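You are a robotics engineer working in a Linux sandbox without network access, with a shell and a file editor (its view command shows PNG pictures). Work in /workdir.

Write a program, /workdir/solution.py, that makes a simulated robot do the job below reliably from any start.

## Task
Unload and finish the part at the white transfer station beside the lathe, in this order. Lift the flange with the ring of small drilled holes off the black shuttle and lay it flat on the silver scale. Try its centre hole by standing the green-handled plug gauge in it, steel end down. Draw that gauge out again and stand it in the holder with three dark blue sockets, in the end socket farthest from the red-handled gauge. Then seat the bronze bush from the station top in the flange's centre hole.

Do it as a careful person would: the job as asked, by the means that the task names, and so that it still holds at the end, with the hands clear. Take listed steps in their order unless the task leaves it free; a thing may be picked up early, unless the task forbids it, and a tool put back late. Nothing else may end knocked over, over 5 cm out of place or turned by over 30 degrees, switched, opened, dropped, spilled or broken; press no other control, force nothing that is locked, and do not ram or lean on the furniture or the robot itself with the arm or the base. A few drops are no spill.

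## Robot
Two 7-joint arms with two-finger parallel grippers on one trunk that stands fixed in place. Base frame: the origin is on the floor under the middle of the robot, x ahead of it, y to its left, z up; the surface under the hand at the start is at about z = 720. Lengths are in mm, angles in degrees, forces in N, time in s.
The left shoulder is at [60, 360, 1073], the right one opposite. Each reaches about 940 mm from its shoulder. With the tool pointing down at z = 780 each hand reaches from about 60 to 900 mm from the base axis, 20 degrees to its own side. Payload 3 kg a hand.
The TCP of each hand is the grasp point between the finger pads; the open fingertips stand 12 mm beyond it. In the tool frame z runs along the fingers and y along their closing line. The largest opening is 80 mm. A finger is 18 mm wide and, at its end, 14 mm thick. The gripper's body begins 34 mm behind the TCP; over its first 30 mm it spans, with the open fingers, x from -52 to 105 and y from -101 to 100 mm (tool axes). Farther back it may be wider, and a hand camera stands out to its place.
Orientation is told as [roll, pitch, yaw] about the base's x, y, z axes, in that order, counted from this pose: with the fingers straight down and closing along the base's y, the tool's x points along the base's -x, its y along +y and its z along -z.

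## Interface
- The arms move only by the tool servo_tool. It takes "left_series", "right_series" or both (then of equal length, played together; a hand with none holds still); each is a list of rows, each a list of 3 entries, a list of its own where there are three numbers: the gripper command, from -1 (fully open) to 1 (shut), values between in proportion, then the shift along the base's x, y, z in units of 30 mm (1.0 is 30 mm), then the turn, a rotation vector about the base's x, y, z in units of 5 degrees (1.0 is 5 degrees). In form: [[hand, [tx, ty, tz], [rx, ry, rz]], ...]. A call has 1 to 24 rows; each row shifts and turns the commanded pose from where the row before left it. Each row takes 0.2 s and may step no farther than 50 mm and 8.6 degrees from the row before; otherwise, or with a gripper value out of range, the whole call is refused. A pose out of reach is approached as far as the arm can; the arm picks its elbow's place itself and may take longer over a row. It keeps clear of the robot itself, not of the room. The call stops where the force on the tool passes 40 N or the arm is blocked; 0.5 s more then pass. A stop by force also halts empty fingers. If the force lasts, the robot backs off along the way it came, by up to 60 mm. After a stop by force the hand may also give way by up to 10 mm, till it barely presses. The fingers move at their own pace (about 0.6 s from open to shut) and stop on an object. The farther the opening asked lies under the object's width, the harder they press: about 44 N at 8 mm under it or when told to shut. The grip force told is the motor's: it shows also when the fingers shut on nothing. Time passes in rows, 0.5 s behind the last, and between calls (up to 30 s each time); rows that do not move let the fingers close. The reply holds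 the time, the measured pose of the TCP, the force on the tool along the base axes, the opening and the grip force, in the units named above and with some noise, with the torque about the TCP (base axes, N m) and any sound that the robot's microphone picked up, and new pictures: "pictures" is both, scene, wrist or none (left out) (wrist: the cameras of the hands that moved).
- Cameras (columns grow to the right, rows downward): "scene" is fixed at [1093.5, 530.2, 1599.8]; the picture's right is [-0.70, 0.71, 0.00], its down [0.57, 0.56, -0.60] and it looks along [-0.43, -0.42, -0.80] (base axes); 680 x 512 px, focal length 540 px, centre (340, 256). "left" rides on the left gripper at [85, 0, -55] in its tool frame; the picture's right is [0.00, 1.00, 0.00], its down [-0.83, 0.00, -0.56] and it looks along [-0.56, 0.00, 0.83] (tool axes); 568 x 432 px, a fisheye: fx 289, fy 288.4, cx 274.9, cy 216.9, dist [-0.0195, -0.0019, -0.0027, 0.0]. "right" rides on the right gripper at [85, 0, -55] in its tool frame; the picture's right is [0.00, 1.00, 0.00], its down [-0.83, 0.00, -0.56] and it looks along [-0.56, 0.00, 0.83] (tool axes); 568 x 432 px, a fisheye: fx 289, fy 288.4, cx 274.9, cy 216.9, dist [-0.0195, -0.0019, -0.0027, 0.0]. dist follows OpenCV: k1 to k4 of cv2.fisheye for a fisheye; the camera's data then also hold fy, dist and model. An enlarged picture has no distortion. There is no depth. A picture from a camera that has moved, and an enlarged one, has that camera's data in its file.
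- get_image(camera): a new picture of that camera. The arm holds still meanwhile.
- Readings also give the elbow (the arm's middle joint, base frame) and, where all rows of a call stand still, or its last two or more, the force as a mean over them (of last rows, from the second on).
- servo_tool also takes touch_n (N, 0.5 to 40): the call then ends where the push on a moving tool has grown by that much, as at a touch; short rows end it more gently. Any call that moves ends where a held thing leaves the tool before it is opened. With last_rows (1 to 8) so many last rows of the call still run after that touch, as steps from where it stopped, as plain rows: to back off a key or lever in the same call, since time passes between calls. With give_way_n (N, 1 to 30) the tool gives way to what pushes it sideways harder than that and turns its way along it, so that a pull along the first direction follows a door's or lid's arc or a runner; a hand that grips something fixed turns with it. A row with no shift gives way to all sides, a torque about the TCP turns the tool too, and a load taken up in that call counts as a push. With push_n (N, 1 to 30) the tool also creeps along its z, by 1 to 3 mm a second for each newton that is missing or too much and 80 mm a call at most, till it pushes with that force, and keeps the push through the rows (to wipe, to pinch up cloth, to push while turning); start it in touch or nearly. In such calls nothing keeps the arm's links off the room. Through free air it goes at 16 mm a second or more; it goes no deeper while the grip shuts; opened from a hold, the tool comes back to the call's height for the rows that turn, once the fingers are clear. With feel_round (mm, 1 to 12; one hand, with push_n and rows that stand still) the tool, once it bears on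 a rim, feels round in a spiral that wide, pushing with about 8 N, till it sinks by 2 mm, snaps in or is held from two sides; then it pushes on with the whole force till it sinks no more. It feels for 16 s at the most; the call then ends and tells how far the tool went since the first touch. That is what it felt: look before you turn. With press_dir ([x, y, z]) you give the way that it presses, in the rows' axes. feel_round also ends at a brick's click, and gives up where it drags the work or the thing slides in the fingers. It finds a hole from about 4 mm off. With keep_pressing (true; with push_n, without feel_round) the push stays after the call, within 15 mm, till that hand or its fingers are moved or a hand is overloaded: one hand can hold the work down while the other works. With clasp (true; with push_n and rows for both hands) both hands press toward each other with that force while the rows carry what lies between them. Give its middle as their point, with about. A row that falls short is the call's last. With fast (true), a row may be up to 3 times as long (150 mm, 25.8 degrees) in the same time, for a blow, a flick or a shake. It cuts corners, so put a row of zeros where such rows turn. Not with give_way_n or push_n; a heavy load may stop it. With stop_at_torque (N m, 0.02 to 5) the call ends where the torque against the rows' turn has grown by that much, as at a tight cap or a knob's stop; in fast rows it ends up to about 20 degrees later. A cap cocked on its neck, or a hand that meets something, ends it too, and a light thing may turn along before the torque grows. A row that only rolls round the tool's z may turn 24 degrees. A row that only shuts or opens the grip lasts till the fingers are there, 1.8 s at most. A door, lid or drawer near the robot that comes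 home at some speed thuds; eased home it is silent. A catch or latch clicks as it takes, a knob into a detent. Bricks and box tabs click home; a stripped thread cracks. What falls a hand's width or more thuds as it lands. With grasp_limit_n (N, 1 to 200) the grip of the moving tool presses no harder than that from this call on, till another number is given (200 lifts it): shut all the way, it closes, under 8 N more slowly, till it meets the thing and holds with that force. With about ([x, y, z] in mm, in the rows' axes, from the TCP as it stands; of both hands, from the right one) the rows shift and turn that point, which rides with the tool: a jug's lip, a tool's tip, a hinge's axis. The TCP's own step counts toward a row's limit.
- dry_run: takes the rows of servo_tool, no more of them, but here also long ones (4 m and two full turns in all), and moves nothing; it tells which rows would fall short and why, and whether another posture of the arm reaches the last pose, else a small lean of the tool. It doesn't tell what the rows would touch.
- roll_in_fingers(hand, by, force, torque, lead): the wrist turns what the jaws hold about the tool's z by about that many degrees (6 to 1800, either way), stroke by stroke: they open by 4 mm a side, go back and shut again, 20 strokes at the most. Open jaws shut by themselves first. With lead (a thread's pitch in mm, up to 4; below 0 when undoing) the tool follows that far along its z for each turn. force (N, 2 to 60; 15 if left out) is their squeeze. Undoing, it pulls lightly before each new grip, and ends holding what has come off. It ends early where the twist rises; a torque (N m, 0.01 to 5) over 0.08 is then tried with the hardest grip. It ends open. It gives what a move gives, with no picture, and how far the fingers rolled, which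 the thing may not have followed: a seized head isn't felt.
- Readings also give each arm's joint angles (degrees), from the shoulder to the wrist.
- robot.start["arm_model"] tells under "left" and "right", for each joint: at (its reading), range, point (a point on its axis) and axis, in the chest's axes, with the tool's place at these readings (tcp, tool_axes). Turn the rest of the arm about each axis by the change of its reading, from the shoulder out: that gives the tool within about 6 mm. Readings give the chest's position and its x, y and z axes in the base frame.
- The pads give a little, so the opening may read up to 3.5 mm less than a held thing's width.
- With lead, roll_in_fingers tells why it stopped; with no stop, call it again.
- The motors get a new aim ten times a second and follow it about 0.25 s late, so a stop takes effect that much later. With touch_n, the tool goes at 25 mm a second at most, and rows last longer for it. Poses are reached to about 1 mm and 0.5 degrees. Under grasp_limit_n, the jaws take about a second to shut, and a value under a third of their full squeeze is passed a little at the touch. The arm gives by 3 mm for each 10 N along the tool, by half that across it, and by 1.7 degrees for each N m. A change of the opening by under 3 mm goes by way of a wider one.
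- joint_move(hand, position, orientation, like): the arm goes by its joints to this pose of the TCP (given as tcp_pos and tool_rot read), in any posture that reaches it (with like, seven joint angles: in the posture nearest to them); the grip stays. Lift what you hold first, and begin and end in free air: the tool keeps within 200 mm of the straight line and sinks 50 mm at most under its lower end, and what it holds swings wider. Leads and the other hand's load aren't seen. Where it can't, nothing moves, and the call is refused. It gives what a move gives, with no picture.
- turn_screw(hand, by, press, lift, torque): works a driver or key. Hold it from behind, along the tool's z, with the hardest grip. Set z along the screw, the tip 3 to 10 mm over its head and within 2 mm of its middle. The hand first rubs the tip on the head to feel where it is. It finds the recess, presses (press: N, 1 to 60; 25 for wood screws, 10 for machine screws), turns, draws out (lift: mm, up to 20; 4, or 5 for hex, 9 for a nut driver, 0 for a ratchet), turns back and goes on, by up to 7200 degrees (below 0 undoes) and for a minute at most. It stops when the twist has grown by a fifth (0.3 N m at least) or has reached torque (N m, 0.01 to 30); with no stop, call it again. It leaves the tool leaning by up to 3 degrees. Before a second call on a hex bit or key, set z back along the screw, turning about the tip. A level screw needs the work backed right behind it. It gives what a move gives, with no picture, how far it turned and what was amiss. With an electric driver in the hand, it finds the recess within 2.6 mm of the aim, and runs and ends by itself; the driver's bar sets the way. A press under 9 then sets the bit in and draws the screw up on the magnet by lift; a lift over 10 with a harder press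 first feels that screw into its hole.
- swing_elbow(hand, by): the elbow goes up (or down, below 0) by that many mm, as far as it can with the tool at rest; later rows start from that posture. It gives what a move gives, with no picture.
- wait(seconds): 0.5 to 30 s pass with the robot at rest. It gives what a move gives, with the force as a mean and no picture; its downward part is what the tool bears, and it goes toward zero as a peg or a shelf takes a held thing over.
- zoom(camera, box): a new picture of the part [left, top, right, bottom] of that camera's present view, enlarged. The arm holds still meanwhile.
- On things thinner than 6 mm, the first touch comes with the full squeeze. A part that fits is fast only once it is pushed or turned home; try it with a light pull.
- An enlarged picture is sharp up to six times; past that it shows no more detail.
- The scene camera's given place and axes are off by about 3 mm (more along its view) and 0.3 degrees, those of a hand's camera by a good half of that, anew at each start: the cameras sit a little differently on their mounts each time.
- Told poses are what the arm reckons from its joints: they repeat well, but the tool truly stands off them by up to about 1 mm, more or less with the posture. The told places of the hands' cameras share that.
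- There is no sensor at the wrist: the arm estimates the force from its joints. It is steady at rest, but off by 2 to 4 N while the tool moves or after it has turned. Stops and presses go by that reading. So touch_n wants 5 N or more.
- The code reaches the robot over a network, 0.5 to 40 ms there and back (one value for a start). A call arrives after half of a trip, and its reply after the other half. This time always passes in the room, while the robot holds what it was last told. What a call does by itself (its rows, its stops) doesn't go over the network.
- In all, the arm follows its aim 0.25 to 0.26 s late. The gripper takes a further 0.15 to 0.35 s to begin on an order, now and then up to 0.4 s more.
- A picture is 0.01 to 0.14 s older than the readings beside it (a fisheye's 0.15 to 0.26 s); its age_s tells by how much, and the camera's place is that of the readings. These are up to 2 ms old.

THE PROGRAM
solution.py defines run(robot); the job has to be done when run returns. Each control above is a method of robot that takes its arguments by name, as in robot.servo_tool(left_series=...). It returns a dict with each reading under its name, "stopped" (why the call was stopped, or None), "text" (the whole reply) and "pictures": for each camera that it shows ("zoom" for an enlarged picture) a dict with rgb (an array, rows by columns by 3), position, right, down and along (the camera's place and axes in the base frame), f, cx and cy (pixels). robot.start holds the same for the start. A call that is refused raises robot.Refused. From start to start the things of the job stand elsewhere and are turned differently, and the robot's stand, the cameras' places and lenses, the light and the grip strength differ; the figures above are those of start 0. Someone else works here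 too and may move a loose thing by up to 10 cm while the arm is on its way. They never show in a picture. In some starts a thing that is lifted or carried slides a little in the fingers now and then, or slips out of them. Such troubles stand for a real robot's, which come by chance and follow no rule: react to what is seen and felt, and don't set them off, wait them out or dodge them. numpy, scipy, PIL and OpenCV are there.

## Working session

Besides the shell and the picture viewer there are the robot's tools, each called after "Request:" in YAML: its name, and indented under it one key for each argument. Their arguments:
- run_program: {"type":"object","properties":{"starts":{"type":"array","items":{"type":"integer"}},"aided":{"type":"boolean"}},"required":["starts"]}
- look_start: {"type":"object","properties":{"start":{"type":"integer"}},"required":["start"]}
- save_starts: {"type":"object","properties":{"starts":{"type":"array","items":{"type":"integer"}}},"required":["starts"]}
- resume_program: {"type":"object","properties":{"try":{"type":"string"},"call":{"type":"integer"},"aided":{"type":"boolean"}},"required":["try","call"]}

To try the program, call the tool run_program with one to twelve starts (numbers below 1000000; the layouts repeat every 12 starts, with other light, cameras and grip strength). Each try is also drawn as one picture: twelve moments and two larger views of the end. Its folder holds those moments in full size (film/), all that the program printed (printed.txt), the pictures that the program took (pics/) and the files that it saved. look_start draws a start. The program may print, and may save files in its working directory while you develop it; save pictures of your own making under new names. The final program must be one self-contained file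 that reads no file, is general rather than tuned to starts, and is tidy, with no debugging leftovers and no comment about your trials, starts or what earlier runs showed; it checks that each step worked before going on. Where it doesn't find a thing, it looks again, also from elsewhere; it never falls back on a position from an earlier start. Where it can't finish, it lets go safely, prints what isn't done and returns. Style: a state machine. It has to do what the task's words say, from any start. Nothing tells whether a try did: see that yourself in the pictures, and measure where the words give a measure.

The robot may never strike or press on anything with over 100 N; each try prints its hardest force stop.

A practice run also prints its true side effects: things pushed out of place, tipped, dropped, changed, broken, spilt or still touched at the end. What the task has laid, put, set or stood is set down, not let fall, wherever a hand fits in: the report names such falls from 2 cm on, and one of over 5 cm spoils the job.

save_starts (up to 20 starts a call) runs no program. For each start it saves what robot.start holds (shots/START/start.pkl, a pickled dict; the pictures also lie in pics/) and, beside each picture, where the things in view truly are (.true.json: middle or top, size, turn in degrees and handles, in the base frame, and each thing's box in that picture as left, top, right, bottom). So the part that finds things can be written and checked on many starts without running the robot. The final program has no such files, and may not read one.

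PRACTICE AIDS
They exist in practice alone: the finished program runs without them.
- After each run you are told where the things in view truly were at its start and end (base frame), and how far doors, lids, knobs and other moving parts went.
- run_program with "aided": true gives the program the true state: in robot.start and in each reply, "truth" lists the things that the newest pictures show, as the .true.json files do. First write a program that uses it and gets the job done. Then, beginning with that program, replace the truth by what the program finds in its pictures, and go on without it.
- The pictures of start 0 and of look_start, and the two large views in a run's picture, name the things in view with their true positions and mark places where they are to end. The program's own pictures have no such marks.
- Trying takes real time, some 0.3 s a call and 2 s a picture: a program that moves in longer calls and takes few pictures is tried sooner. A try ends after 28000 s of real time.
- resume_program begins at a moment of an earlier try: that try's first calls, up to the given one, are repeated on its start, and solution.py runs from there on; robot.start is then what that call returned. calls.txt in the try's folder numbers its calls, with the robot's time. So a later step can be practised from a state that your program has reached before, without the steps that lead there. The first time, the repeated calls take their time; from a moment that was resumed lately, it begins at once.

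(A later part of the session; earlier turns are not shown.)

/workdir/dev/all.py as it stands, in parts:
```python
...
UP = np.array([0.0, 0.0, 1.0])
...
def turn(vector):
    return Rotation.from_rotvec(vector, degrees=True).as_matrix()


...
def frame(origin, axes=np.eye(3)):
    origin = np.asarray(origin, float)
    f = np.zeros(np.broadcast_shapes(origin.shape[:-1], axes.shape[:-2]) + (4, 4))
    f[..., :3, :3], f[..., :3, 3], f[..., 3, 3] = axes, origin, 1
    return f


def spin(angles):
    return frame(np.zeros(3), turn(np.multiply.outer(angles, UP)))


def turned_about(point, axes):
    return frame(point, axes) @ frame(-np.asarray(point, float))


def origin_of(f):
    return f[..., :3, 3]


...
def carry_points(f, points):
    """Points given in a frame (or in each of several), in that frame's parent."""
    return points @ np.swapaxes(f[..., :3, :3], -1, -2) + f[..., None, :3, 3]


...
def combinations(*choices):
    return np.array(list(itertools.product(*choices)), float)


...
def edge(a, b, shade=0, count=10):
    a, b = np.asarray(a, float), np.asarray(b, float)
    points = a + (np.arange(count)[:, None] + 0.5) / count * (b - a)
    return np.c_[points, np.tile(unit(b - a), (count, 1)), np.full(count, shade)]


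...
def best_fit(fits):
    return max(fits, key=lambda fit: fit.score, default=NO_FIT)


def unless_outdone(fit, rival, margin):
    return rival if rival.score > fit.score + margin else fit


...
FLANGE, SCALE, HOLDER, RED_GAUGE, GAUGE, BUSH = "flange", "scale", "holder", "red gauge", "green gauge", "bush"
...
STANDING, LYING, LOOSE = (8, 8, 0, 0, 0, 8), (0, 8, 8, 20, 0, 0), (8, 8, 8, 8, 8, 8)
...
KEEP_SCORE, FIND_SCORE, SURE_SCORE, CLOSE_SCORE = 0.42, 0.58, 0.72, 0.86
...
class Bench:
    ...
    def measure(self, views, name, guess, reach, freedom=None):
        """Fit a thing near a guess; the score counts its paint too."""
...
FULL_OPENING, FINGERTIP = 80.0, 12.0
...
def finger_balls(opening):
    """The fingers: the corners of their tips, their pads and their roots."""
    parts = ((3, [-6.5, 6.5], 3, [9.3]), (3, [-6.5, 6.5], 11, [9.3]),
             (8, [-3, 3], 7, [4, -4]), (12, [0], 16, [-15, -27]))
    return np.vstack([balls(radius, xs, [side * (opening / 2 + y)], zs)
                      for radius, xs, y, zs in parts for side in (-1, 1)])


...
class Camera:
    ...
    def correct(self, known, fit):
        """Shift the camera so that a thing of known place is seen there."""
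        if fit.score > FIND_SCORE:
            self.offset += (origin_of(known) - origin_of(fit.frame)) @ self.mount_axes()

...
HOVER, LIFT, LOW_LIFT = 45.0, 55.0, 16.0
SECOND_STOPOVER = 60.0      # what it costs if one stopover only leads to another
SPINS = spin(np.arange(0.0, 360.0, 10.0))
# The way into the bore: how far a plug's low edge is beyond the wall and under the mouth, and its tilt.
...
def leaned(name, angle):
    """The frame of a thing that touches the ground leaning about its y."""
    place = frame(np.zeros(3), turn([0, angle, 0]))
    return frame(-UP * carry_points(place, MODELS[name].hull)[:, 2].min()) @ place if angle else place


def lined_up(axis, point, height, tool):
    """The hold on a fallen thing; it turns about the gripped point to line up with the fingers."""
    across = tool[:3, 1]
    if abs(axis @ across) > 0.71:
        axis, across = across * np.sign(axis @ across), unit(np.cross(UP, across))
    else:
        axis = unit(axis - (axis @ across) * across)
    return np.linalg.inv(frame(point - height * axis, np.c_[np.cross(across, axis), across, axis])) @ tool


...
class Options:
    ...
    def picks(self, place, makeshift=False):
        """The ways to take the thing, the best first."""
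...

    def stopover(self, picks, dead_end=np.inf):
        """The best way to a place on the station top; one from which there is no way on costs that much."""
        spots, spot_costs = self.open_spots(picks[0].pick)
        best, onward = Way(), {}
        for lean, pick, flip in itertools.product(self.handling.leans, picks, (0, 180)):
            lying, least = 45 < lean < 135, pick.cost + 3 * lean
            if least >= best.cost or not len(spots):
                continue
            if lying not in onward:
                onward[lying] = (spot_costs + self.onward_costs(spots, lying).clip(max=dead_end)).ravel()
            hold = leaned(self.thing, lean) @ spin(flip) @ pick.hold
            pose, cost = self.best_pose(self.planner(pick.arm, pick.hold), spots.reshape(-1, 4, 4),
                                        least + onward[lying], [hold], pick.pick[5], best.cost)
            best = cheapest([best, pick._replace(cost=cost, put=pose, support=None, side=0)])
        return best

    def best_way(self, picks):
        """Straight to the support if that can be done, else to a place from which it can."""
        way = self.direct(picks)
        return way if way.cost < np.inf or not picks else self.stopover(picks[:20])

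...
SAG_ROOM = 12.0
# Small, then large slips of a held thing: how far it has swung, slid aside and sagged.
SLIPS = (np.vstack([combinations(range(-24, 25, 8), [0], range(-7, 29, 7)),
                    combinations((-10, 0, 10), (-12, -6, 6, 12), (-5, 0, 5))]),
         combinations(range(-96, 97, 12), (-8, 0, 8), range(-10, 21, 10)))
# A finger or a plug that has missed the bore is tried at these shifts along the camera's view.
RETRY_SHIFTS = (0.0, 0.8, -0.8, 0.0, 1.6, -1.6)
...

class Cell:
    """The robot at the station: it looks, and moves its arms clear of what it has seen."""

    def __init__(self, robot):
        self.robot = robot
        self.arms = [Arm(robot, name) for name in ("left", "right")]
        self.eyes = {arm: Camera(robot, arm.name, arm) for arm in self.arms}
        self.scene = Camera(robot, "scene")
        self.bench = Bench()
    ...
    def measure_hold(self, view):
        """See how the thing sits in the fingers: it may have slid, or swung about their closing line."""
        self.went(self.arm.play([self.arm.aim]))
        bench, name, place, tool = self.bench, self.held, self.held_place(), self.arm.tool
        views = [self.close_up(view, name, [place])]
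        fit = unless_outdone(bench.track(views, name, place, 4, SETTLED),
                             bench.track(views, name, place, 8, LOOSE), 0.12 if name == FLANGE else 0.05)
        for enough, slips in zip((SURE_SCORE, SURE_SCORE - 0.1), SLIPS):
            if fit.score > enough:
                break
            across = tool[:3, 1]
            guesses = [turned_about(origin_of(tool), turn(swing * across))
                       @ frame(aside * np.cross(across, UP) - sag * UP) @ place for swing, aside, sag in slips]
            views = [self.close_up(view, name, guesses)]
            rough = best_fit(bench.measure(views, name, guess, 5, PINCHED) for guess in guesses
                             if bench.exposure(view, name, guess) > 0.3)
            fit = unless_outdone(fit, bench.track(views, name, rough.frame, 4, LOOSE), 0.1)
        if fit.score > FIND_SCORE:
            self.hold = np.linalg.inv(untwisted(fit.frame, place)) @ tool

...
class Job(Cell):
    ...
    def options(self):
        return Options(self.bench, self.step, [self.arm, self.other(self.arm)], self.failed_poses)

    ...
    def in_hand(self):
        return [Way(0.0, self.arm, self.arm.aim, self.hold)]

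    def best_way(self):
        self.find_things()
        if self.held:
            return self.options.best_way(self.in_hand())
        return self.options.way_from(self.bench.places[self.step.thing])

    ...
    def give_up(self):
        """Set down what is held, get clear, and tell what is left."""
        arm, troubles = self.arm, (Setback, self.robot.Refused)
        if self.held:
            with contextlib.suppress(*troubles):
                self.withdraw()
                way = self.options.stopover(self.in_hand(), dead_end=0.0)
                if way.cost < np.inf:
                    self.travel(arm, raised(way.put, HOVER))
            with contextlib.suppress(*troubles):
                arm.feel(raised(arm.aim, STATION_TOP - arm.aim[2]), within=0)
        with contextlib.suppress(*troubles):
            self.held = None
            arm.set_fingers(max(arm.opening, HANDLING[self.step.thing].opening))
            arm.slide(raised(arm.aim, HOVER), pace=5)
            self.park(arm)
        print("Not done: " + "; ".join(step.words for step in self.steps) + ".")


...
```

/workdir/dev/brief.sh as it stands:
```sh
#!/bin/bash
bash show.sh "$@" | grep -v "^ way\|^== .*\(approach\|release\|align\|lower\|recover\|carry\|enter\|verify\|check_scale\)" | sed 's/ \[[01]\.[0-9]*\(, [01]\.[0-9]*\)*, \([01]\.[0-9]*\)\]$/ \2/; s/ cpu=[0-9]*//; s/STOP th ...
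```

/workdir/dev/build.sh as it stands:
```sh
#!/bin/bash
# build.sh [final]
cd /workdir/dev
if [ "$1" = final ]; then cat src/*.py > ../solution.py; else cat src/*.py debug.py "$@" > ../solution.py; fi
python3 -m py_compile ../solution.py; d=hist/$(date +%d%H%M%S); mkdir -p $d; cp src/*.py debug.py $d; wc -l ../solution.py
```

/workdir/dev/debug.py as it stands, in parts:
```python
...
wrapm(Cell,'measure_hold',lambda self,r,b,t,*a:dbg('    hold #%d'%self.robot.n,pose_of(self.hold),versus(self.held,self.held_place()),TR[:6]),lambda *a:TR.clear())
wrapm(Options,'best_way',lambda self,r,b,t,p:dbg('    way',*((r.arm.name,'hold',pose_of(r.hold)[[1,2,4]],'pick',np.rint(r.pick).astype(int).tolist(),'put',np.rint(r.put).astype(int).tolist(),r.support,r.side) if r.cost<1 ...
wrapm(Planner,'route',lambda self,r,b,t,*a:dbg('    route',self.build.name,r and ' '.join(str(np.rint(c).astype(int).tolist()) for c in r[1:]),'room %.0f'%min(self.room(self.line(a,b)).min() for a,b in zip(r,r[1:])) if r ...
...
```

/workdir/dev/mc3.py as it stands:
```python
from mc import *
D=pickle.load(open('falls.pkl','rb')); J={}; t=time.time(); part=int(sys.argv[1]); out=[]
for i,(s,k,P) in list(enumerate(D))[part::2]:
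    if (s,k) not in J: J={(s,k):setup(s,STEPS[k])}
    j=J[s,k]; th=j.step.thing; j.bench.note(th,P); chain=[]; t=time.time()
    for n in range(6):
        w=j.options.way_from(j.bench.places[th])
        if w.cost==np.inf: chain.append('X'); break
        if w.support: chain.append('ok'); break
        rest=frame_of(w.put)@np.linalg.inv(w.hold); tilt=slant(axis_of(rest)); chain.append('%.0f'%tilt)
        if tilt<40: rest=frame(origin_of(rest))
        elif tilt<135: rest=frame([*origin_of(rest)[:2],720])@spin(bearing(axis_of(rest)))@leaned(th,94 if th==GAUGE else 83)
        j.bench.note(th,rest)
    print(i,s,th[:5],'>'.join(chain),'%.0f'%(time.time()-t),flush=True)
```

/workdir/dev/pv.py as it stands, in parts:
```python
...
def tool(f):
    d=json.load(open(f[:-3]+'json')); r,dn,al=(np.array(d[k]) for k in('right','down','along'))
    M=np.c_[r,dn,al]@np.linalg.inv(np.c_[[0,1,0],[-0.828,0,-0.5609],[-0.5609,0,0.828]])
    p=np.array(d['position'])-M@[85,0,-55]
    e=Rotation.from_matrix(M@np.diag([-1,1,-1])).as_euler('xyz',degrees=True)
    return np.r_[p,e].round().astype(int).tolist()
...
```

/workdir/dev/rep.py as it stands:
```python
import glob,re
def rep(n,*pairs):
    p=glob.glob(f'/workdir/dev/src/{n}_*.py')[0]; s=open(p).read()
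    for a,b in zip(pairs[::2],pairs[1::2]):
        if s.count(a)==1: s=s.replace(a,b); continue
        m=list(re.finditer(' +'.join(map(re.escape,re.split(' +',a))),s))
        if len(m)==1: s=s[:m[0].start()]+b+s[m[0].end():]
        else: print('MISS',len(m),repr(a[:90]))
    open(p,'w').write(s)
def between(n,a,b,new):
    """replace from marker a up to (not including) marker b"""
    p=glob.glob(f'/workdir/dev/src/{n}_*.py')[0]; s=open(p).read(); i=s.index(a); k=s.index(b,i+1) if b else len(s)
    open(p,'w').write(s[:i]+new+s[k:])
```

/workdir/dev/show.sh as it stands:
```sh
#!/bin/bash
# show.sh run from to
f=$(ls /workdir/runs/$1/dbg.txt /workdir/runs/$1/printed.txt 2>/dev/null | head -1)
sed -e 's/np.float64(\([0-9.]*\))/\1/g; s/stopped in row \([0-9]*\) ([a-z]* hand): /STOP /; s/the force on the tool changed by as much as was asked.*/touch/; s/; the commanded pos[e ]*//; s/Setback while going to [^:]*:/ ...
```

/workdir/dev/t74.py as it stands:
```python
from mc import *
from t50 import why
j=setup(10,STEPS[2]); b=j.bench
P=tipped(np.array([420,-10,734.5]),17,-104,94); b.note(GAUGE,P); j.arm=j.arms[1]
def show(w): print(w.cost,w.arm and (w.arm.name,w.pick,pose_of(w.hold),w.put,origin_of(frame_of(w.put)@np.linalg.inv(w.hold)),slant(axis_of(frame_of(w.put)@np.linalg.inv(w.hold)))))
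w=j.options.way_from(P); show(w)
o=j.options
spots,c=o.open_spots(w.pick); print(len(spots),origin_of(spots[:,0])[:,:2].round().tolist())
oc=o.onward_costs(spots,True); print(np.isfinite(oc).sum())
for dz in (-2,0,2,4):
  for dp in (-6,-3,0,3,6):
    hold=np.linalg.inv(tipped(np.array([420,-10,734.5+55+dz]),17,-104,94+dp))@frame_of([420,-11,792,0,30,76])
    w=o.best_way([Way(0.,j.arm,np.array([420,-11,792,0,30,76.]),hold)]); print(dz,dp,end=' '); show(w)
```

```bash
cd /workdir/dev; cat > p1.py <<'E'
from rep import *
rep(80,'''            across = tool[:3, 1]
            guesses = [turned_about(origin_of(tool), turn(swing * across))
                       @ frame(aside * np.cross(across, UP) - sag * UP) @ place for swing, aside, sag in slips]
''','''            guesses = slipped(place, tool, slips)
''','''        if fit.score > FIND_SCORE:
            self.hold =''','''        if name != FLANGE and KEEP_SCORE < fit.score < 0.9:
            # The outline may have caught on a neighbouring edge.
            guesses = slipped(fit.frame, tool, SLIGHT_SLIPS)
            fit = unless_outdone(fit, best_fit(bench.measure(views, name, guess, 1, LOOSE) for guess in guesses), 0.03)
        if fit.score > FIND_SCORE:
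            self.hold =''',
'''zip((SURE_SCORE, SURE_SCORE - 0.1), SLIPS):''','''(SURE_SCORE, SMALL_SLIPS), (SURE_SCORE - 0.1, LARGE_SLIPS):''',
'''class Cell:''','''def slipped(place, tool, slips):
    across = tool[:3, 1]
    return [turned_about(origin_of(tool), turn(swing * across)) @ frame(aside * np.cross(across, UP) - sag * UP) @ place
            for swing, aside, sag in slips]


class Cell:''',
'''            return self.options.best_way(self.in_hand())''','''            return self.options.best_way(self.in_hand(), DEAD_END)''',
'''stopover(self.in_hand(), dead_end=0.0)''','''stopover(self.in_hand(), 0.0)''')
between(80,'# Small, then large slips','# A finger or a plug','''# Slips of a held thing: how far it has swung about the fingers' closing line, slid aside and sagged.
SLIGHT_SLIPS = combinations(range(-6, 7, 3), [0], (-1.2, 0, 1.2))
SMALL_SLIPS = np.vstack([combinations(range(-24, 25, 8), [0], range(-7, 29, 7)),
                         combinations((-10, 0, 10), (-12, -6, 6, 12), (-5, 0, 5))])
LARGE_SLIPS = combinations(range(-96, 97, 12), (-8, 0, 8), range(-10, 21, 10))
''')
rep(70,'''SECOND_STOPOVER = 60.0      # what it costs if one stopover only leads to another
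''','''SECOND_STOPOVER, DEAD_END = 60.0, 400.0     # what a stopover costs if it only leads to another, or nowhere
''','''def lined_up(''','''def off_ground(tool):
    """A tool's frame over the ground, raised a little if the fingers would reach into it."""
    fingers = finger_balls(FULL_OPENING / 2)
    lowest = np.min(carry_points(tool, fingers[:, :3])[:, 2] - fingers[:, 3])
    return frame(UP * np.clip(2 - lowest, 0, 12)) @ tool


def lined_up(''','''            hold = leaned(self.thing, lean) @ spin(flip) @ pick.hold
''','''            hold = off_ground(leaned(self.thing, lean) @ spin(flip) @ pick.hold)
''','def stopover(self, picks, dead_end=np.inf):','def stopover(self, picks, dead_end):',
'def best_way(self, picks):','def best_way(self, picks, dead_end=np.inf):','self.stopover(picks[:20])','self.stopover(picks[:20], dead_end)')
E
python3 p1.py; sed -i "s/lambda self,r,b,t,p:dbg('    way'/lambda self,r,b,t,p,*a:dbg('    way'/" debug.py; python3 t74.py | tail -5 | cut -c1-150; python3 pv.py 047_start98 100:160;  python3 pv.py 047_start98 29 42 44 52 72 95
```

```text
4 -6 333.0265868505625 ('right', array([420., -11., 792.,   0.,  30.,  76.]), array([  1.5,   0.2,  17.9, 180. ,  62. ,  -0. ]), array([532.5,  11.4, 
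4 -3 331.7674973028929 ('right', array([420., -11., 792.,   0.,  30.,  76.]), array([  1.5,   0.2,  18. , 180. ,  59. ,  -0. ]), array([532.5,  11.4, 
4 0 331.7674973028929 ('right', array([420., -11., 792.,   0.,  30.,  76.]), array([  1.4,   0.2,  18.1, 180. ,  56. ,  -0. ]), array([532.4,  11.3, 7
4 3 331.7674973028929 ('right', array([420., -11., 792.,   0.,  30.,  76.]), array([  1.4,   0.2,  18.1, 180. ,  53. ,  -0. ]), array([532.3,  11.3, 7
4 6 333.74243561136313 ('right', array([420., -11., 792.,   0.,  30.,  76.]), array([  1.3,   0.2,  18.2, 180. ,  50. ,  -0. ]), array([532.2,  11.3, 
105_r[641 -133 974 -1 0 80]; 109_r[607 -93 784 -1 0 40]; 120_r[641 -134 975 0 0 40]; 122_r[674 -94 786 0 0 -40]; 134_r[641 -134 974 0 0 19]; 137_r[608 -95 785 0 0 40]; 143_r[609 -94 741 0 0 40]; 146_r[609 -94 795 0 0 40]; 150_s; 151_r[626 -100 813 0 0 36]; 154_r[765 -152 814 0 0 36]; 157_r[765 -152 765 0 0 36]; 158_s
```

View /workdir/dev/a.png

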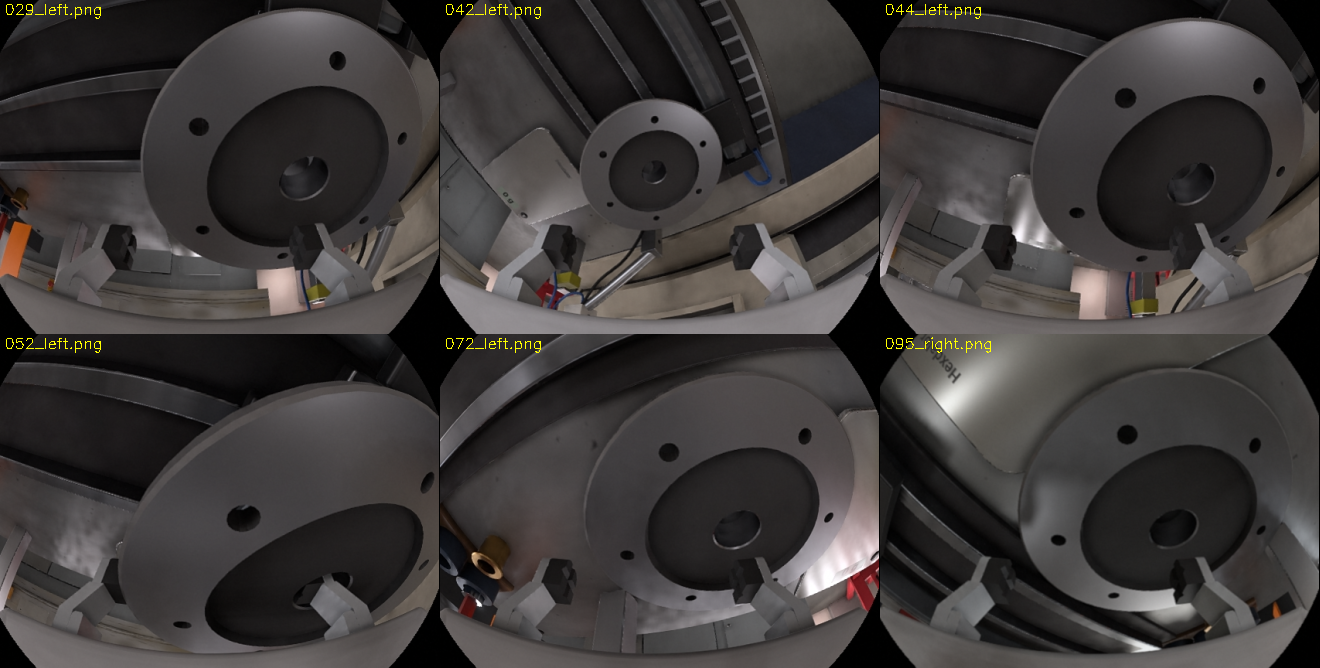

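```bash
cd /workdir/dev; bash build.sh; (timeout 3000 python3 mc3.py 0 > o0.txt 2>&1; timeout 3000 python3 mc3.py 1 > o1.txt 2>&1) > /dev/null 2>&1 &
sleep 3
```

```text
2232 ../solution.py
```

Request:
run_program:
  starts: [108,109,110,111,112,113,114,115,116,117,118,119]
  aided: true

```text
start 108: the program ran to its end; ended at 433 s after 274 calls; force stops 0; side effects: none; picture: runs/051_start108/film.png
truly, at the start (base frame, mm): drilled flange middle [807.0, 381.0, 798.0], turned -45.0 degrees; parts scale middle [904.0, 144.0, 729.0], turned -105.0 degrees; green plug gauge middle [605.0, -26.0, 777.0], turned 162.0 degrees; drilled flange bore top [809.0, 379.0, 783.0], turned 11.0 degrees; left gauge socket top [515.0, -51.0, 728.0], turned -45.0 degrees; bronze bush middle [744.0, -181.0, 734.0], turned 104.0 degrees; red plug gauge middle [597.0, -133.0, 785.0], turned -46.0 degrees; gauge holder middle [556.0, -92.0, 736.0], turned -45.0 degrees; socket middle [345.0, 91.0, 734.0], turned -45.0 degrees
truly, at the end (base frame, mm): drilled flange middle [873.0, 139.0, 754.0], turned 80.0 degrees; parts scale middle [904.0, 144.0, 729.0], turned -105.0 degrees; green plug gauge middle [515.0, -51.0, 785.0], turned -17.0 degrees; drilled flange bore top [873.0, 139.0, 738.0], turned 135.0 degrees; left gauge socket top [515.0, -51.0, 728.0], turned -45.0 degrees; bronze bush middle [873.0, 138.0, 753.0], turned 28.0 degrees; shuttle middle [806.0, 382.0, 757.0], slid to 0.0 (shut 0.0, open 340.0)
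truly, parts that move: shuttle slides from 0 (shut) to 340 (open) mm: 0 at the start, 0 to 0 on the way, 0 at the end; parts scale tare button slides from 0 (shut) to 2 (open) mm: -0 at the start, -0 to -0 on the way, -0 at the end; jog handwheel turns from 0 (shut) to 360 (open) degrees: 0 at the start, 0 to 0 on the way, 0 at the end; lathe emergency stop slides from 0 (shut) to 7 (open) mm: 0 at the start, 0 to 0 on the way, 0 at the end; chuck button slides from 0 (shut) to 4 (open) mm: -0 at the start, -0 to -0 on the way, -0 at the end; shuttle valve turns from -40 (shut) to 40 (open) degrees: -40 at the start, -40 to -40 on the way, -40 at the end; station air cock turns from 0 (shut) to 90 (open) degrees: 90 at the start, 90 to 90 on the way, 90 at the end
cpu 50 {} ['The job is done.']

start 109: the program ran to its end; ended at 393 s after 271 calls; force stops 0; side effects: none; picture: runs/051_start109/film.png
truly, at the start (base frame, mm): drilled flange middle [840.0, 149.0, 798.0], turned -90.0 degrees; parts scale middle [783.0, -131.0, 729.0], turned -16.0 degrees; green plug gauge middle [324.0, 179.0, 777.0], turned 142.0 degrees; drilled flange bore top [840.0, 145.0, 783.0], turned -34.0 degrees; left gauge socket top [360.0, 95.0, 728.0], turned -90.0 degrees; bronze bush middle [437.0, -7.0, 734.0], turned 111.0 degrees; parts scale tare button middle [813.0, -229.0, 739.0], slid to -0.0 (shut 0.0, open 2.0); socket middle [340.0, 318.0, 734.0], turned -90.0 degrees; shuttle middle [840.0, 150.0, 757.0], slid to 0.0 (shut 0.0, open 340.0); red plug gauge middle [360.0, -23.0, 785.0], turned -90.0 degrees
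truly, at the end (base frame, mm): drilled flange middle [823.0, -66.0, 754.0], turned -150.0 degrees; parts scale middle [821.0, -67.0, 729.0], turned -15.0 degrees; green plug gauge middle [360.0, 94.0, 785.0], turned -20.0 degrees; drilled flange bore top [823.0, -66.0, 738.0], turned -95.0 degrees; left gauge socket top [360.0, 95.0, 728.0], turned -90.0 degrees; bronze bush middle [823.0, -66.0, 753.0], turned -69.0 degrees
truly, parts that move: parts scale tare button slides from 0 (shut) to 2 (open) mm: -0 at the start, -0 to -0 on the way, -0 at the end; shuttle slides from 0 (shut) to 340 (open) mm: 0 at the start, 0 to 0 on the way, 0 at the end; shuttle valve turns from -40 (shut) to 40 (open) degrees: -40 at the start, -40 to -40 on the way, -40 at the end; station air cock turns from 0 (shut) to 90 (open) degrees: 90 at the start, 90 to 90 on the way, 90 at the end
cpu 47 {'the scale is not where it was seen.': 1} ['The job is done.']

start 110: the program ran to its end; ended at 786 s after 537 calls; force stops 0; side effects: none; picture: runs/051_start110/film.png
truly, at the start (base frame, mm): drilled flange middle [840.0, 49.0, 798.0], turned -90.0 degrees; parts scale middle [797.0, -194.0, 729.0], turned -5.0 degrees; green plug gauge middle [381.0, 72.0, 777.0], turned -24.0 degrees; drilled flange bore top [840.0, 45.0, 783.0], turned -34.0 degrees; left gauge socket top [360.0, -25.0, 728.0], turned -90.0 degrees; bronze bush middle [435.0, -110.0, 734.0], turned 123.0 degrees; red plug gauge middle [360.0, -142.0, 785.0], turned -90.0 degrees; gauge holder middle [360.0, -83.0, 736.0], turned -90.0 degrees; socket middle [340.0, 198.0, 734.0], turned -90.0 degrees
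truly, at the end (base frame, mm): drilled flange middle [785.0, -184.0, 754.0], turned -130.0 degrees; parts scale middle [797.0, -194.0, 729.0], turned -5.0 degrees; green plug gauge middle [360.0, -25.0, 785.0], turned 12.0 degrees; drilled flange bore top [785.0, -184.0, 738.0], turned -75.0 degrees; left gauge socket top [360.0, -25.0, 728.0], turned -90.0 degrees; bronze bush middle [785.0, -184.0, 753.0], turned -2.0 degrees
truly, parts that move: parts scale tare button slides from 0 (shut) to 2 (open) mm: -0 at the start, -0 to -0 on the way, -0 at the end; shuttle slides from 0 (shut) to 340 (open) mm: 0 at the start, 0 to 0 on the way, 0 at the end; shuttle valve turns from -40 (shut) to 40 (open) degrees: -40 at the start, -40 to -40 on the way, -40 at the end; station air cock turns from 0 (shut) to 90 (open) degrees: 90 at the start, 90 to 90 on the way, 90 at the end
cpu 188 {'the flange does not rest where it should.': 1, 'the green gauge seems to have been moved.': 2, 'the green gauge is not where it was seen.': 13} ['Not done: stand the green gauge in the h']

start 111: the program ran to its end; ended at 415 s after 273 calls; force stops 0; side effects: none; picture: runs/051_start111/film.png
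truly, at the start (base frame, mm): drilled flange middle [771.0, 346.0, 798.0], turned -45.0 degrees; parts scale middle [875.0, 97.0, 729.0], turned 8.0 degrees; green plug gauge middle [356.0, 23.0, 777.0], turned 120.0 degrees; drilled flange bore top [774.0, 343.0, 783.0], turned 11.0 degrees; left gauge socket top [480.0, -86.0, 728.0], turned -45.0 degrees; bronze bush middle [733.0, -176.0, 734.0], turned -73.0 degrees; red plug gauge middle [562.0, -168.0, 785.0], turned -46.0 degrees; gauge holder middle [521.0, -127.0, 736.0], turned -45.0 degrees
truly, at the end (base frame, mm): drilled flange middle [864.0, 97.0, 754.0], turned 74.0 degrees; parts scale middle [875.0, 97.0, 729.0], turned 8.0 degrees; green plug gauge middle [480.0, -86.0, 785.0], turned 25.0 degrees; drilled flange bore top [864.0, 97.0, 738.0], turned 129.0 degrees; left gauge socket top [480.0, -86.0, 728.0], turned -45.0 degrees; bronze bush middle [863.0, 97.0, 753.0], turned 122.0 degrees; shuttle middle [770.0, 347.0, 757.0], slid to 0.0 (shut 0.0, open 340.0)
truly, parts that move: shuttle slides from 0 (shut) to 340 (open) mm: 0 at the start, 0 to 0 on the way, 0 at the end; parts scale tare button slides from 0 (shut) to 2 (open) mm: -0 at the start, -0 to -0 on the way, -0 at the end; shuttle valve turns from -40 (shut) to 40 (open) degrees: -40 at the start, -40 to -40 on the way, -40 at the end; station air cock turns from 0 (shut) to 90 (open) degrees: 90 at the start, 90 to 90 on the way, 90 at the end
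cpu 43 {} ['The job is done.']

start 112: the program ran to its end; ended at 295 s after 215 calls; force stops 0; side effects: none; picture: runs/051_start112/film.png
truly, at the start (base frame, mm): drilled flange middle [790.0, -301.0, 798.0], turned -90.0 degrees; parts scale middle [628.0, -551.0, 729.0], turned 62.0 degrees; green plug gauge middle [335.0, -220.0, 777.0], turned 151.0 degrees; drilled flange bore top [790.0, -305.0, 783.0], turned -34.0 degrees; left gauge socket top [310.0, -364.0, 728.0], turned -90.0 degrees; bronze bush middle [444.0, -407.0, 734.0], turned 84.0 degrees; red plug gauge middle [310.0, -482.0, 785.0], turned -90.0 degrees; gauge holder middle [310.0, -422.0, 736.0], turned -90.0 degrees; socket middle [290.0, -140.0, 734.0], turned -90.0 degrees
truly, at the end (base frame, mm): drilled flange middle [635.0, -555.0, 754.0], turned 92.0 degrees; parts scale middle [628.0, -551.0, 729.0], turned 62.0 degrees; green plug gauge middle [309.0, -364.0, 785.0], turned 140.0 degrees; drilled flange bore top [635.0, -555.0, 738.0], turned 147.0 degrees; left gauge socket top [310.0, -364.0, 728.0], turned -90.0 degrees; bronze bush middle [635.0, -555.0, 753.0], turned 85.0 degrees; parts scale tare button middle [730.0, -543.0, 739.0], slid to -0.0 (shut 0.0, open 2.0); red plug gauge middle [310.0, -482.0, 785.0], turned -90.0 degrees; gauge holder middle [310.0, -422.0, 736.0], turned -90.0 degrees
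truly, parts that move: parts scale tare button slides from 0 (shut) to 2 (open) mm: -0 at the start, -0 to -0 on the way, -0 at the end; shuttle slides from 0 (shut) to 340 (open) mm: 0 at the start, 0 to 0 on the way, 0 at the end; station air cock turns from 0 (shut) to 90 (open) degrees: 90 at the start, 90 to 90 on the way, 90 at the end; shuttle valve turns from -40 (shut) to 40 (open) degrees: -40 at the start, -40 to -40 on the way, -40 at the end
cpu 28 {} ['The job is done.']

start 113: the program ran to its end; ended at 503 s after 333 calls; force stops 0; side effects: none; picture: runs/051_start113/film.png
truly, at the start (base frame, mm): drilled flange middle [790.0, -301.0, 798.0], turned -90.0 degrees; parts scale middle [790.0, -547.0, 729.0], turned -121.0 degrees; green plug gauge middle [375.0, -416.0, 777.0], turned -3.0 degrees; drilled flange bore top [790.0, -305.0, 783.0], turned -34.0 degrees; left gauge socket top [310.0, -375.0, 728.0], turned -90.0 degrees; bronze bush middle [303.0, -649.0, 734.0], turned 18.0 degrees; red plug gauge middle [310.0, -492.0, 785.0], turned -90.0 degrees; gauge holder middle [310.0, -433.0, 736.0], turned -90.0 degrees; socket middle [290.0, -152.0, 734.0], turned -90.0 degrees; parts scale tare button middle [688.0, -549.0, 739.0], slid to -0.0 (shut 0.0, open 2.0)
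truly, at the end (base frame, mm): drilled flange middle [791.0, -548.0, 754.0], turned -91.0 degrees; parts scale middle [790.0, -547.0, 729.0], turned -121.0 degrees; green plug gauge middle [310.0, -375.0, 785.0], turned -30.0 degrees; drilled flange bore top [791.0, -548.0, 738.0], turned -36.0 degrees; left gauge socket top [310.0, -375.0, 728.0], turned -90.0 degrees; bronze bush middle [791.0, -549.0, 753.0], turned -52.0 degrees; parts scale tare button middle [688.0, -549.0, 739.0], slid to -0.0 (shut 0.0, open 2.0); red plug gauge middle [310.0, -492.0, 785.0], turned -90.0 degrees; gauge holder middle [310.0, -433.0, 736.0], turned -90.0 degrees
truly, parts that move: parts scale tare button slides from 0 (shut) to 2 (open) mm: -0 at the start, -0 to -0 on the way, -0 at the end; shuttle slides from 0 (shut) to 340 (open) mm: 0 at the start, 0 to 0 on the way, 0 at the end; jog handwheel turns from 0 (shut) to 360 (open) degrees: 0 at the start, 0 to 0 on the way, 0 at the end; chuck button slides from 0 (shut) to 4 (open) mm: -0 at the start, -0 to -0 on the way, -0 at the end; feed hold button slides from 0 (shut) to 4 (open) mm: -0 at the start, -0 to -0 on the way, -0 at the end; tool change button slides from 0 (shut) to 4 (open) mm: -0 at the start, -0 to -0 on the way, -0 at the end; cycle start button slides from 0 (shut) to 4 (open) mm: -0 at the start, -0 to -0 on the way, -0 at the end; shuttle valve turns from -40 (shut) to 40 (open) degrees: -40 at the start, -40 to -40 on the way, -40 at the end
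cpu 107 {'the green gauge is not in the fingers.': 1} ['The job is done.']

start 114: the program ran to its end; ended at 341 s after 229 calls; force stops 0; side effects: none; picture: runs/051_start114/film.png
truly, at the start (base frame, mm): drilled flange middle [771.0, 346.0, 798.0], turned -45.0 degrees; parts scale middle [882.0, 168.0, 729.0], turned 126.0 degrees; green plug gauge middle [407.0, 36.0, 777.0], turned -46.0 degrees; drilled flange bore top [774.0, 343.0, 783.0], turned 11.0 degrees; left gauge socket top [457.0, -18.0, 728.0], turned -45.0 degrees; bronze bush middle [658.0, -46.0, 734.0], turned 33.0 degrees; red plug gauge middle [540.0, -101.0, 785.0], turned -45.0 degrees; gauge holder middle [498.0, -59.0, 736.0], turned -45.0 degrees; shuttle middle [770.0, 347.0, 757.0], slid to 0.0 (shut 0.0, open 340.0)
truly, at the end (base frame, mm): drilled flange middle [886.0, 165.0, 754.0], turned 81.0 degrees; parts scale middle [882.0, 168.0, 729.0], turned 126.0 degrees; green plug gauge middle [458.0, -17.0, 785.0], turned -155.0 degrees; drilled flange bore top [886.0, 165.0, 738.0], turned 136.0 degrees; left gauge socket top [457.0, -18.0, 728.0], turned -45.0 degrees; bronze bush middle [885.0, 165.0, 753.0], turned 148.0 degrees; shuttle middle [770.0, 347.0, 757.0], slid to 0.0 (shut 0.0, open 340.0)
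truly, parts that move: shuttle slides from 0 (shut) to 340 (open) mm: 0 at the start, 0 to 0 on the way, 0 at the end; parts scale tare button slides from 0 (shut) to 2 (open) mm: -0 at the start, -0 to -0 on the way, -0 at the end; shuttle valve turns from -40 (shut) to 40 (open) degrees: -40 at the start, -40 to -40 on the way, -40 at the end; station air cock turns from 0 (shut) to 90 (open) degrees: 90 at the start, 90 to 90 on the way, 90 at the end
cpu 33 {} ['The job is done.']

start 115: the program ran to its end; ended at 308 s after 212 calls; force stops 0; side effects: none; picture: runs/051_start115/film.png
truly, at the start (base frame, mm): drilled flange middle [771.0, 346.0, 798.0], turned -45.0 degrees; parts scale middle [928.0, 151.0, 729.0], turned 129.0 degrees; green plug gauge middle [324.0, 58.0, 777.0], turned -6.0 degrees; drilled flange bore top [774.0, 343.0, 783.0], turned 11.0 degrees; left gauge socket top [468.0, -29.0, 728.0], turned -45.0 degrees; bronze bush middle [395.0, 19.0, 734.0], turned -76.0 degrees; red plug gauge middle [550.0, -112.0, 785.0], turned -45.0 degrees; gauge holder middle [509.0, -70.0, 736.0], turned -45.0 degrees; shuttle middle [771.0, 347.0, 757.0], slid to 0.0 (shut 0.0, open 340.0); socket middle [296.0, 115.0, 734.0], turned -45.0 degrees
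truly, at the end (base frame, mm): drilled flange middle [882.0, 167.0, 754.0], turned 84.0 degrees; parts scale middle [928.0, 151.0, 729.0], turned 129.0 degrees; green plug gauge middle [467.0, -29.0, 785.0], turned -95.0 degrees; drilled flange bore top [882.0, 167.0, 738.0], turned 139.0 degrees; left gauge socket top [468.0, -29.0, 728.0], turned -45.0 degrees; bronze bush middle [882.0, 167.0, 753.0], turned -121.0 degrees; shuttle middle [771.0, 347.0, 757.0], slid to 0.0 (shut 0.0, open 340.0)
truly, parts that move: shuttle slides from 0 (shut) to 340 (open) mm: 0 at the start, 0 to 0 on the way, 0 at the end; parts scale tare button slides from 0 (shut) to 2 (open) mm: -0 at the start, -0 to -0 on the way, -0 at the end; station air cock turns from 0 (shut) to 90 (open) degrees: 90 at the start, 90 to 90 on the way, 90 at the end; shuttle valve turns from -40 (shut) to 40 (open) degrees: -40 at the start, -40 to -40 on the way, -40 at the end
cpu 31 {} ['The job is done.']

start 116: the program ran to its end; ended at 384 s after 266 calls; force stops 0; side effects: none; picture: runs/051_start116/film.png
truly, at the start (base frame, mm): drilled flange middle [840.0, 149.0, 798.0], turned -90.0 degrees; parts scale middle [756.0, -110.0, 729.0], turned 156.0 degrees; green plug gauge middle [357.0, 176.0, 777.0], turned 44.0 degrees; drilled flange bore top [840.0, 145.0, 783.0], turned -34.0 degrees; left gauge socket top [360.0, 106.0, 728.0], turned -90.0 degrees; bronze bush middle [390.0, -195.0, 734.0], turned 70.0 degrees; socket middle [340.0, 329.0, 734.0], turned -90.0 degrees; parts scale tare button middle [741.0, -9.0, 739.0], slid to -0.0 (shut 0.0, open 2.0); red plug gauge middle [360.0, -12.0, 785.0], turned -90.0 degrees
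truly, at the end (base frame, mm): drilled flange middle [750.0, -109.0, 754.0], turned -134.0 degrees; parts scale middle [756.0, -110.0, 729.0], turned 156.0 degrees; green plug gauge middle [360.0, 106.0, 785.0], turned 80.0 degrees; drilled flange bore top [750.0, -109.0, 738.0], turned -79.0 degrees; left gauge socket top [360.0, 106.0, 728.0], turned -90.0 degrees; bronze bush middle [750.0, -109.0, 753.0], turned 116.0 degrees
truly, parts that move: parts scale tare button slides from 0 (shut) to 2 (open) mm: -0 at the start, -0 to -0 on the way, -0 at the end; shuttle slides from 0 (shut) to 340 (open) mm: 0 at the start, 0 to 0 on the way, 0 at the end; shuttle valve turns from -40 (shut) to 40 (open) degrees: -40 at the start, -40 to -40 on the way, -40 at the end; station air cock turns from 0 (shut) to 90 (open) degrees: 90 at the start, 90 to 90 on the way, 90 at the end
cpu 53 {'the green gauge does not rest where it should.': 1, 'the arm did not get through (stopped in row 6 (right hand): ': 1} ['The job is done.']

start 117: the program ran to its end; ended at 287 s after 201 calls; force stops 0; side effects: none; picture: runs/051_start117/film.png
truly, at the start (base frame, mm): drilled flange middle [771.0, 346.0, 798.0], turned -45.0 degrees; parts scale middle [810.0, 101.0, 729.0], turned 108.0 degrees; green plug gauge middle [356.0, 100.0, 777.0], turned 7.0 degrees; drilled flange bore top [774.0, 343.0, 783.0], turned 11.0 degrees; left gauge socket top [468.0, -29.0, 728.0], turned -45.0 degrees; bronze bush middle [603.0, -47.0, 734.0], turned -150.0 degrees; red plug gauge middle [550.0, -112.0, 785.0], turned -45.0 degrees; gauge holder middle [509.0, -70.0, 736.0], turned -45.0 degrees; socket middle [296.0, 115.0, 734.0], turned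 -45.0 degrees; shuttle middle [771.0, 347.0, 757.0], slid to 0.0 (shut 0.0, open 340.0)
truly, at the end (base frame, mm): drilled flange middle [806.0, 99.0, 754.0], turned 15.0 degrees; parts scale middle [810.0, 101.0, 729.0], turned 109.0 degrees; green plug gauge middle [468.0, -29.0, 785.0], turned -95.0 degrees; drilled flange bore top [806.0, 99.0, 738.0], turned 70.0 degrees; left gauge socket top [468.0, -29.0, 728.0], turned -45.0 degrees; bronze bush middle [806.0, 99.0, 753.0], turned -96.0 degrees; shuttle middle [771.0, 347.0, 757.0], slid to 0.0 (shut 0.0, open 340.0)
truly, parts that move: shuttle slides from 0 (shut) to 340 (open) mm: 0 at the start, 0 to 0 on the way, 0 at the end; parts scale tare button slides from 0 (shut) to 2 (open) mm: -0 at the start, -0 to -0 on the way, -0 at the end; station air cock turns from 0 (shut) to 90 (open) degrees: 90 at the start, 90 to 90 on the way, 90 at the end; shuttle valve turns from -40 (shut) to 40 (open) degrees: -40 at the start, -40 to -40 on the way, -40 at the end
cpu 36 {} ['The job is done.']

start 118: the program ran to its end; ended at 312 s after 221 calls; force stops 0; side effects: none; picture: runs/051_start118/film.png
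truly, at the start (base frame, mm): drilled flange middle [840.0, 149.0, 798.0], turned -90.0 degrees; parts scale middle [716.0, -42.0, 729.0], turned 69.0 degrees; green plug gauge middle [350.0, 192.0, 777.0], turned 29.0 degrees; drilled flange bore top [840.0, 145.0, 783.0], turned -34.0 degrees; left gauge socket top [328.0, 50.0, 728.0], turned -90.0 degrees; bronze bush middle [599.0, -205.0, 734.0], turned 24.0 degrees; parts scale tare button middle [816.0, -21.0, 739.0], slid to -0.0 (shut 0.0, open 2.0); red plug gauge middle [328.0, -66.0, 785.0], turned -91.0 degrees; socket middle [308.0, 270.0, 734.0], turned -90.0 degrees; shuttle middle [840.0, 150.0, 757.0], slid to 0.0 (shut 0.0, open 340.0)
truly, at the end (base frame, mm): drilled flange middle [708.0, -41.0, 754.0], turned -142.0 degrees; parts scale middle [716.0, -42.0, 729.0], turned 69.0 degrees; green plug gauge middle [328.0, 51.0, 785.0], turned -40.0 degrees; drilled flange bore top [708.0, -41.0, 738.0], turned -87.0 degrees; left gauge socket top [328.0, 50.0, 728.0], turned -90.0 degrees; bronze bush middle [708.0, -42.0, 753.0], turned 45.0 degrees
truly, parts that move: parts scale tare button slides from 0 (shut) to 2 (open) mm: -0 at the start, -0 to -0 on the way, -0 at the end; shuttle slides from 0 (shut) to 340 (open) mm: 0 at the start, 0 to 0 on the way, 0 at the end; station air cock turns from 0 (shut) to 90 (open) degrees: 90 at the start, 90 to 90 on the way, 90 at the end; shuttle valve turns from -40 (shut) to 40 (open) degrees: -40 at the start, -40 to -40 on the way, -40 at the end
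cpu 32 {} ['The job is done.']

start 119: the program ran to its end; ended at 438 s after 291 calls; force stops 0; side effects: none; picture: runs/051_start119/film.png
truly, at the start (base frame, mm): drilled flange middle [840.0, 149.0, 798.0], turned -90.0 degrees; parts scale middle [798.0, -116.0, 729.0], turned -76.0 degrees; green plug gauge middle [357.0, 186.0, 777.0], turned -169.0 degrees; drilled flange bore top [840.0, 145.0, 783.0], turned -34.0 degrees; left gauge socket top [360.0, 111.0, 728.0], turned -90.0 degrees; bronze bush middle [437.0, -166.0, 734.0], turned -159.0 degrees; parts scale tare button middle [727.0, -190.0, 739.0], slid to -0.0 (shut 0.0, open 2.0); socket middle [340.0, 335.0, 734.0], turned -90.0 degrees; red plug gauge middle [360.0, -7.0, 785.0], turned -90.0 degrees
truly, at the end (base frame, mm): drilled flange middle [793.0, -120.0, 754.0], turned -124.0 degrees; parts scale middle [798.0, -116.0, 729.0], turned -76.0 degrees; green plug gauge middle [361.0, 111.0, 785.0], turned -70.0 degrees; drilled flange bore top [793.0, -120.0, 738.0], turned -69.0 degrees; left gauge socket top [360.0, 111.0, 728.0], turned -90.0 degrees; bronze bush middle [793.0, -120.0, 753.0], turned -161.0 degrees
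truly, parts that move: parts scale tare button slides from 0 (shut) to 2 (open) mm: -0 at the start, -0 to -0 on the way, -0 at the end; shuttle slides from 0 (shut) to 340 (open) mm: 0 at the start, 0 to 0 on the way, 0 at the end; shuttle valve turns from -40 (shut) to 40 (open) degrees: -40 at the start, -40 to -40 on the way, -40 at the end; station air cock turns from 0 (shut) to 90 (open) degrees: 90 at the start, 90 to 90 on the way, 90 at the end
cpu 45 {} ['The job is done.']
```

```bash
cd /workdir/dev; W=160 bash brief.sh 051_start110 | grep -B7 -A3 "flange does not rest"; echo ...; W=160 bash brief.sh 051_start110 | sed -n '/Done: stand the G in the holder/,$p' | grep " G\|SETB\|finish" | head -32; echo; W=160 bash brief.sh 051_start116 | grep -B6 "SETB"
```

```text
 review #41: scale [792.1 -181.5 729. ] tilt 0.0 err [-4.9 12.5 0. ] tt 0 g1.5
 hold #43 [-1.7 -51.6 22.5 -0.7 0.3 -0. ] flange [753.2 -26.4 823.1] tilt 8.5 err [-0.8 -1.4 0.1] tt 8 0.93
 hold #46 [-2.3 -52.5 22.5 -0.7 0.3 -0. ] flange [734. -140.2 805.6] tilt 1.2 err [-1. -2.2 -0.4] tt 1 0.88
 scale ok [0.82]
 #52 left 10 [695. -109.6 759.5 0.1 0.3 -124.7] F [-2.7 1.4 5.3] w 75.4 
 review #58: scale [795.3 -195.9 729. ] tilt 0.0 err [-1.7 -1.9 0. ] tt 0 g1.4
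 inspect #58 flange [736.5 -139.2 754. ] tilt 0.0 err [-0.5 -1.2 0. ] tt 0 0.81
SETBACK the flange does not rest where it should.
== #59 t=96 locate [flange -> scale] left at [691.1 -86.9 978. 0.7 -0.1 -49.8] w 80.0
 inspect #72 flange [736.8 -138. 754. ] tilt 0.0 err [-0.2 0. 0. ] tt 0 [0.92]
== #72 t=116 grip [flange -> scale] right at [736.1 -190.8 804.4 0.1 0. -0. ] w 80.0
...
Done: stand the G in the holder.
 review #278: G [382.5 -0.2 810.5] tilt 0.0 err [22.5 24.8 25.5] tt 0 g1.7
== #322 t=464 finish [bush -> flange] right at [785.6 -188.3 815.3 0. 19.9 -70.4] w 80.0
SETBACK the G seems to have been moved.
 review #338: G [382.5 -0.5 810.5] tilt 0.0 err [22.5 24.5 25.5] tt 0 g1.7
SETBACK the G is not where it was seen.
 review #345: G [382.3 -0.3 810.5] tilt 0.0 err [22.3 24.7 25.5] tt 0 g1.7
 review #349: G [359.4 -28.3 810.5] tilt 0.0 err [-0.6 -3.3 25.5] tt 0 g1.0
 review #352: G [359.6 -24.5 785.5] tilt 0.0 err [-0.4 0.5 0.5] tt 0 g0.9
 inspect #353 G [359.5 -24.2 785.5] tilt 0.0 err [-0.5 0.8 0.5] tt 0 [0.98]
 inspect #356 G [359.5 -24.2 785.5] tilt 0.0 err [-0.5 0.8 0.5] tt 0 [0.98]
Done: stand the G in the holder.
== #357 t=515 finish [bush -> flange] right at [359.7 -28.5 890.2 0.4 20.1 59.9] w 44.1
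 review #364: G [382.4 -0.2 810.5] tilt 0.0 err [22.4 24.8 25.5] tt 0 g1.7
SETBACK the G seems to have been moved.
 review #382: G [382.5 -0.3 810.5] tilt 0.0 err [22.5 24.7 25.5] tt 0 g1.7
SETBACK the G is not where it was seen.
 review #392: G [382.3 -0.4 810.5] tilt 0.0 err [22.3 24.6 25.5] tt 0 g1.7
 review #396: G [382.5 -0.3 810.5] tilt 0.0 err [22.5 24.7 25.5] tt 0 g1.7
SETBACK the G is not where it was seen.
 review #406: G [382.2 -0.3 810.5] tilt 0.0 err [22.2 24.7 25.5] tt 0 g1.7
 review #411: G [382.5 -0.3 810.5] tilt 0.0 err [22.5 24.7 25.5] tt 0 g1.7
SETBACK the G is not where it was seen.
 review #422: G [382.2 -0.3 810.5] tilt 0.0 err [22.2 24.7 25.5] tt 0 g1.7
 review #427: G [382.5 -0.3 810.5] tilt 0.0 err [22.5 24.7 25.5] tt 0 g1.7
SETBACK the G is not where it was seen.
 review #434: G [382.3 -0.3 810.5] tilt 0.0 err [22.3 24.7 25.5] tt 0 g1.7
 review #438: G [382.5 -0.3 810.5] tilt 0.0 err [22.5 24.7 25.5] tt 0 g1.7
SETBACK the G is not where it was seen.
 review #445: G [382.3 -0.3 810.5] tilt 0.0 err [22.3 24.7 25.5] tt 0 g1.7
 review #450: G [382.5 -0.3 810.5] tilt 0.0 err [22.5 24.7 25.5] tt 0 g1.7
SETBACK the G is not where it was seen.

 hold #95 [-0.1 -0. 102.1 -0.2 19.7 -0.1] G [752.9 -108.6 827.6] tilt 0.1 err [0.9 -0.6 -0.4] tt 0 0.84
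 inspect #95 flange [753.5 -108.9 754. ] tilt 0.0 err [0.5 0.1 0. ] tt 0 [0.9]
 #103 right 10 [750.1 -112.4 853. 0.1 19.8 -39.9] F [-0.2 -0.3 -3.7] w 15.4 STOP touch
 review #108: G [750.6 -112.4 795.5] tilt 0.0 err [0.6 -0.4 -13.5] tt 1 g0.9
 inspect #109 G [750. -111.9 809.3] tilt 0.9 err [-0. 0.1 0.3] tt 1 0.9
 inspect #109 flange [750.8 -112.6 754. ] tilt 0.0 err [0.8 -0.6 0. ] tt 0 [0.89]
SETBACK the G does not rest where it should.
--
== #199 t=286 grip [bush -> flange] right at [390.2 -195.1 781.8 0.2 27.7 -49.9] w 52.6
 #202 right 10.0 [390. -195.5 736.5 0.2 27.7 -49.9] F [0.1 -0.8 0.6] w 52.6 
 #203 right grasp_limit_n=8.0 [390. -195.5 736.5 0.2 27.7 -49.9] F [0.1 -0.8 0.3] w 34.3 
== #203 t=294 lift [bush -> flange] right at [390. -195.5 736.5 0.2 27.7 -49.9] w 34.3
 hold #207 [-0.7 -0.3 17. -0. 28. -0. ] bush [390.4 -196. 749.6] tilt 0.3 err [0.4 -1. -0.4] tt 0 0.99
 #210 right [401.9 -210.9 848.5 0.5 -0.5 -50. ] F [0.4 -0.2 -2.4] w 29.7 OUT 
SETBACK the arm did not get through (OUT).
```

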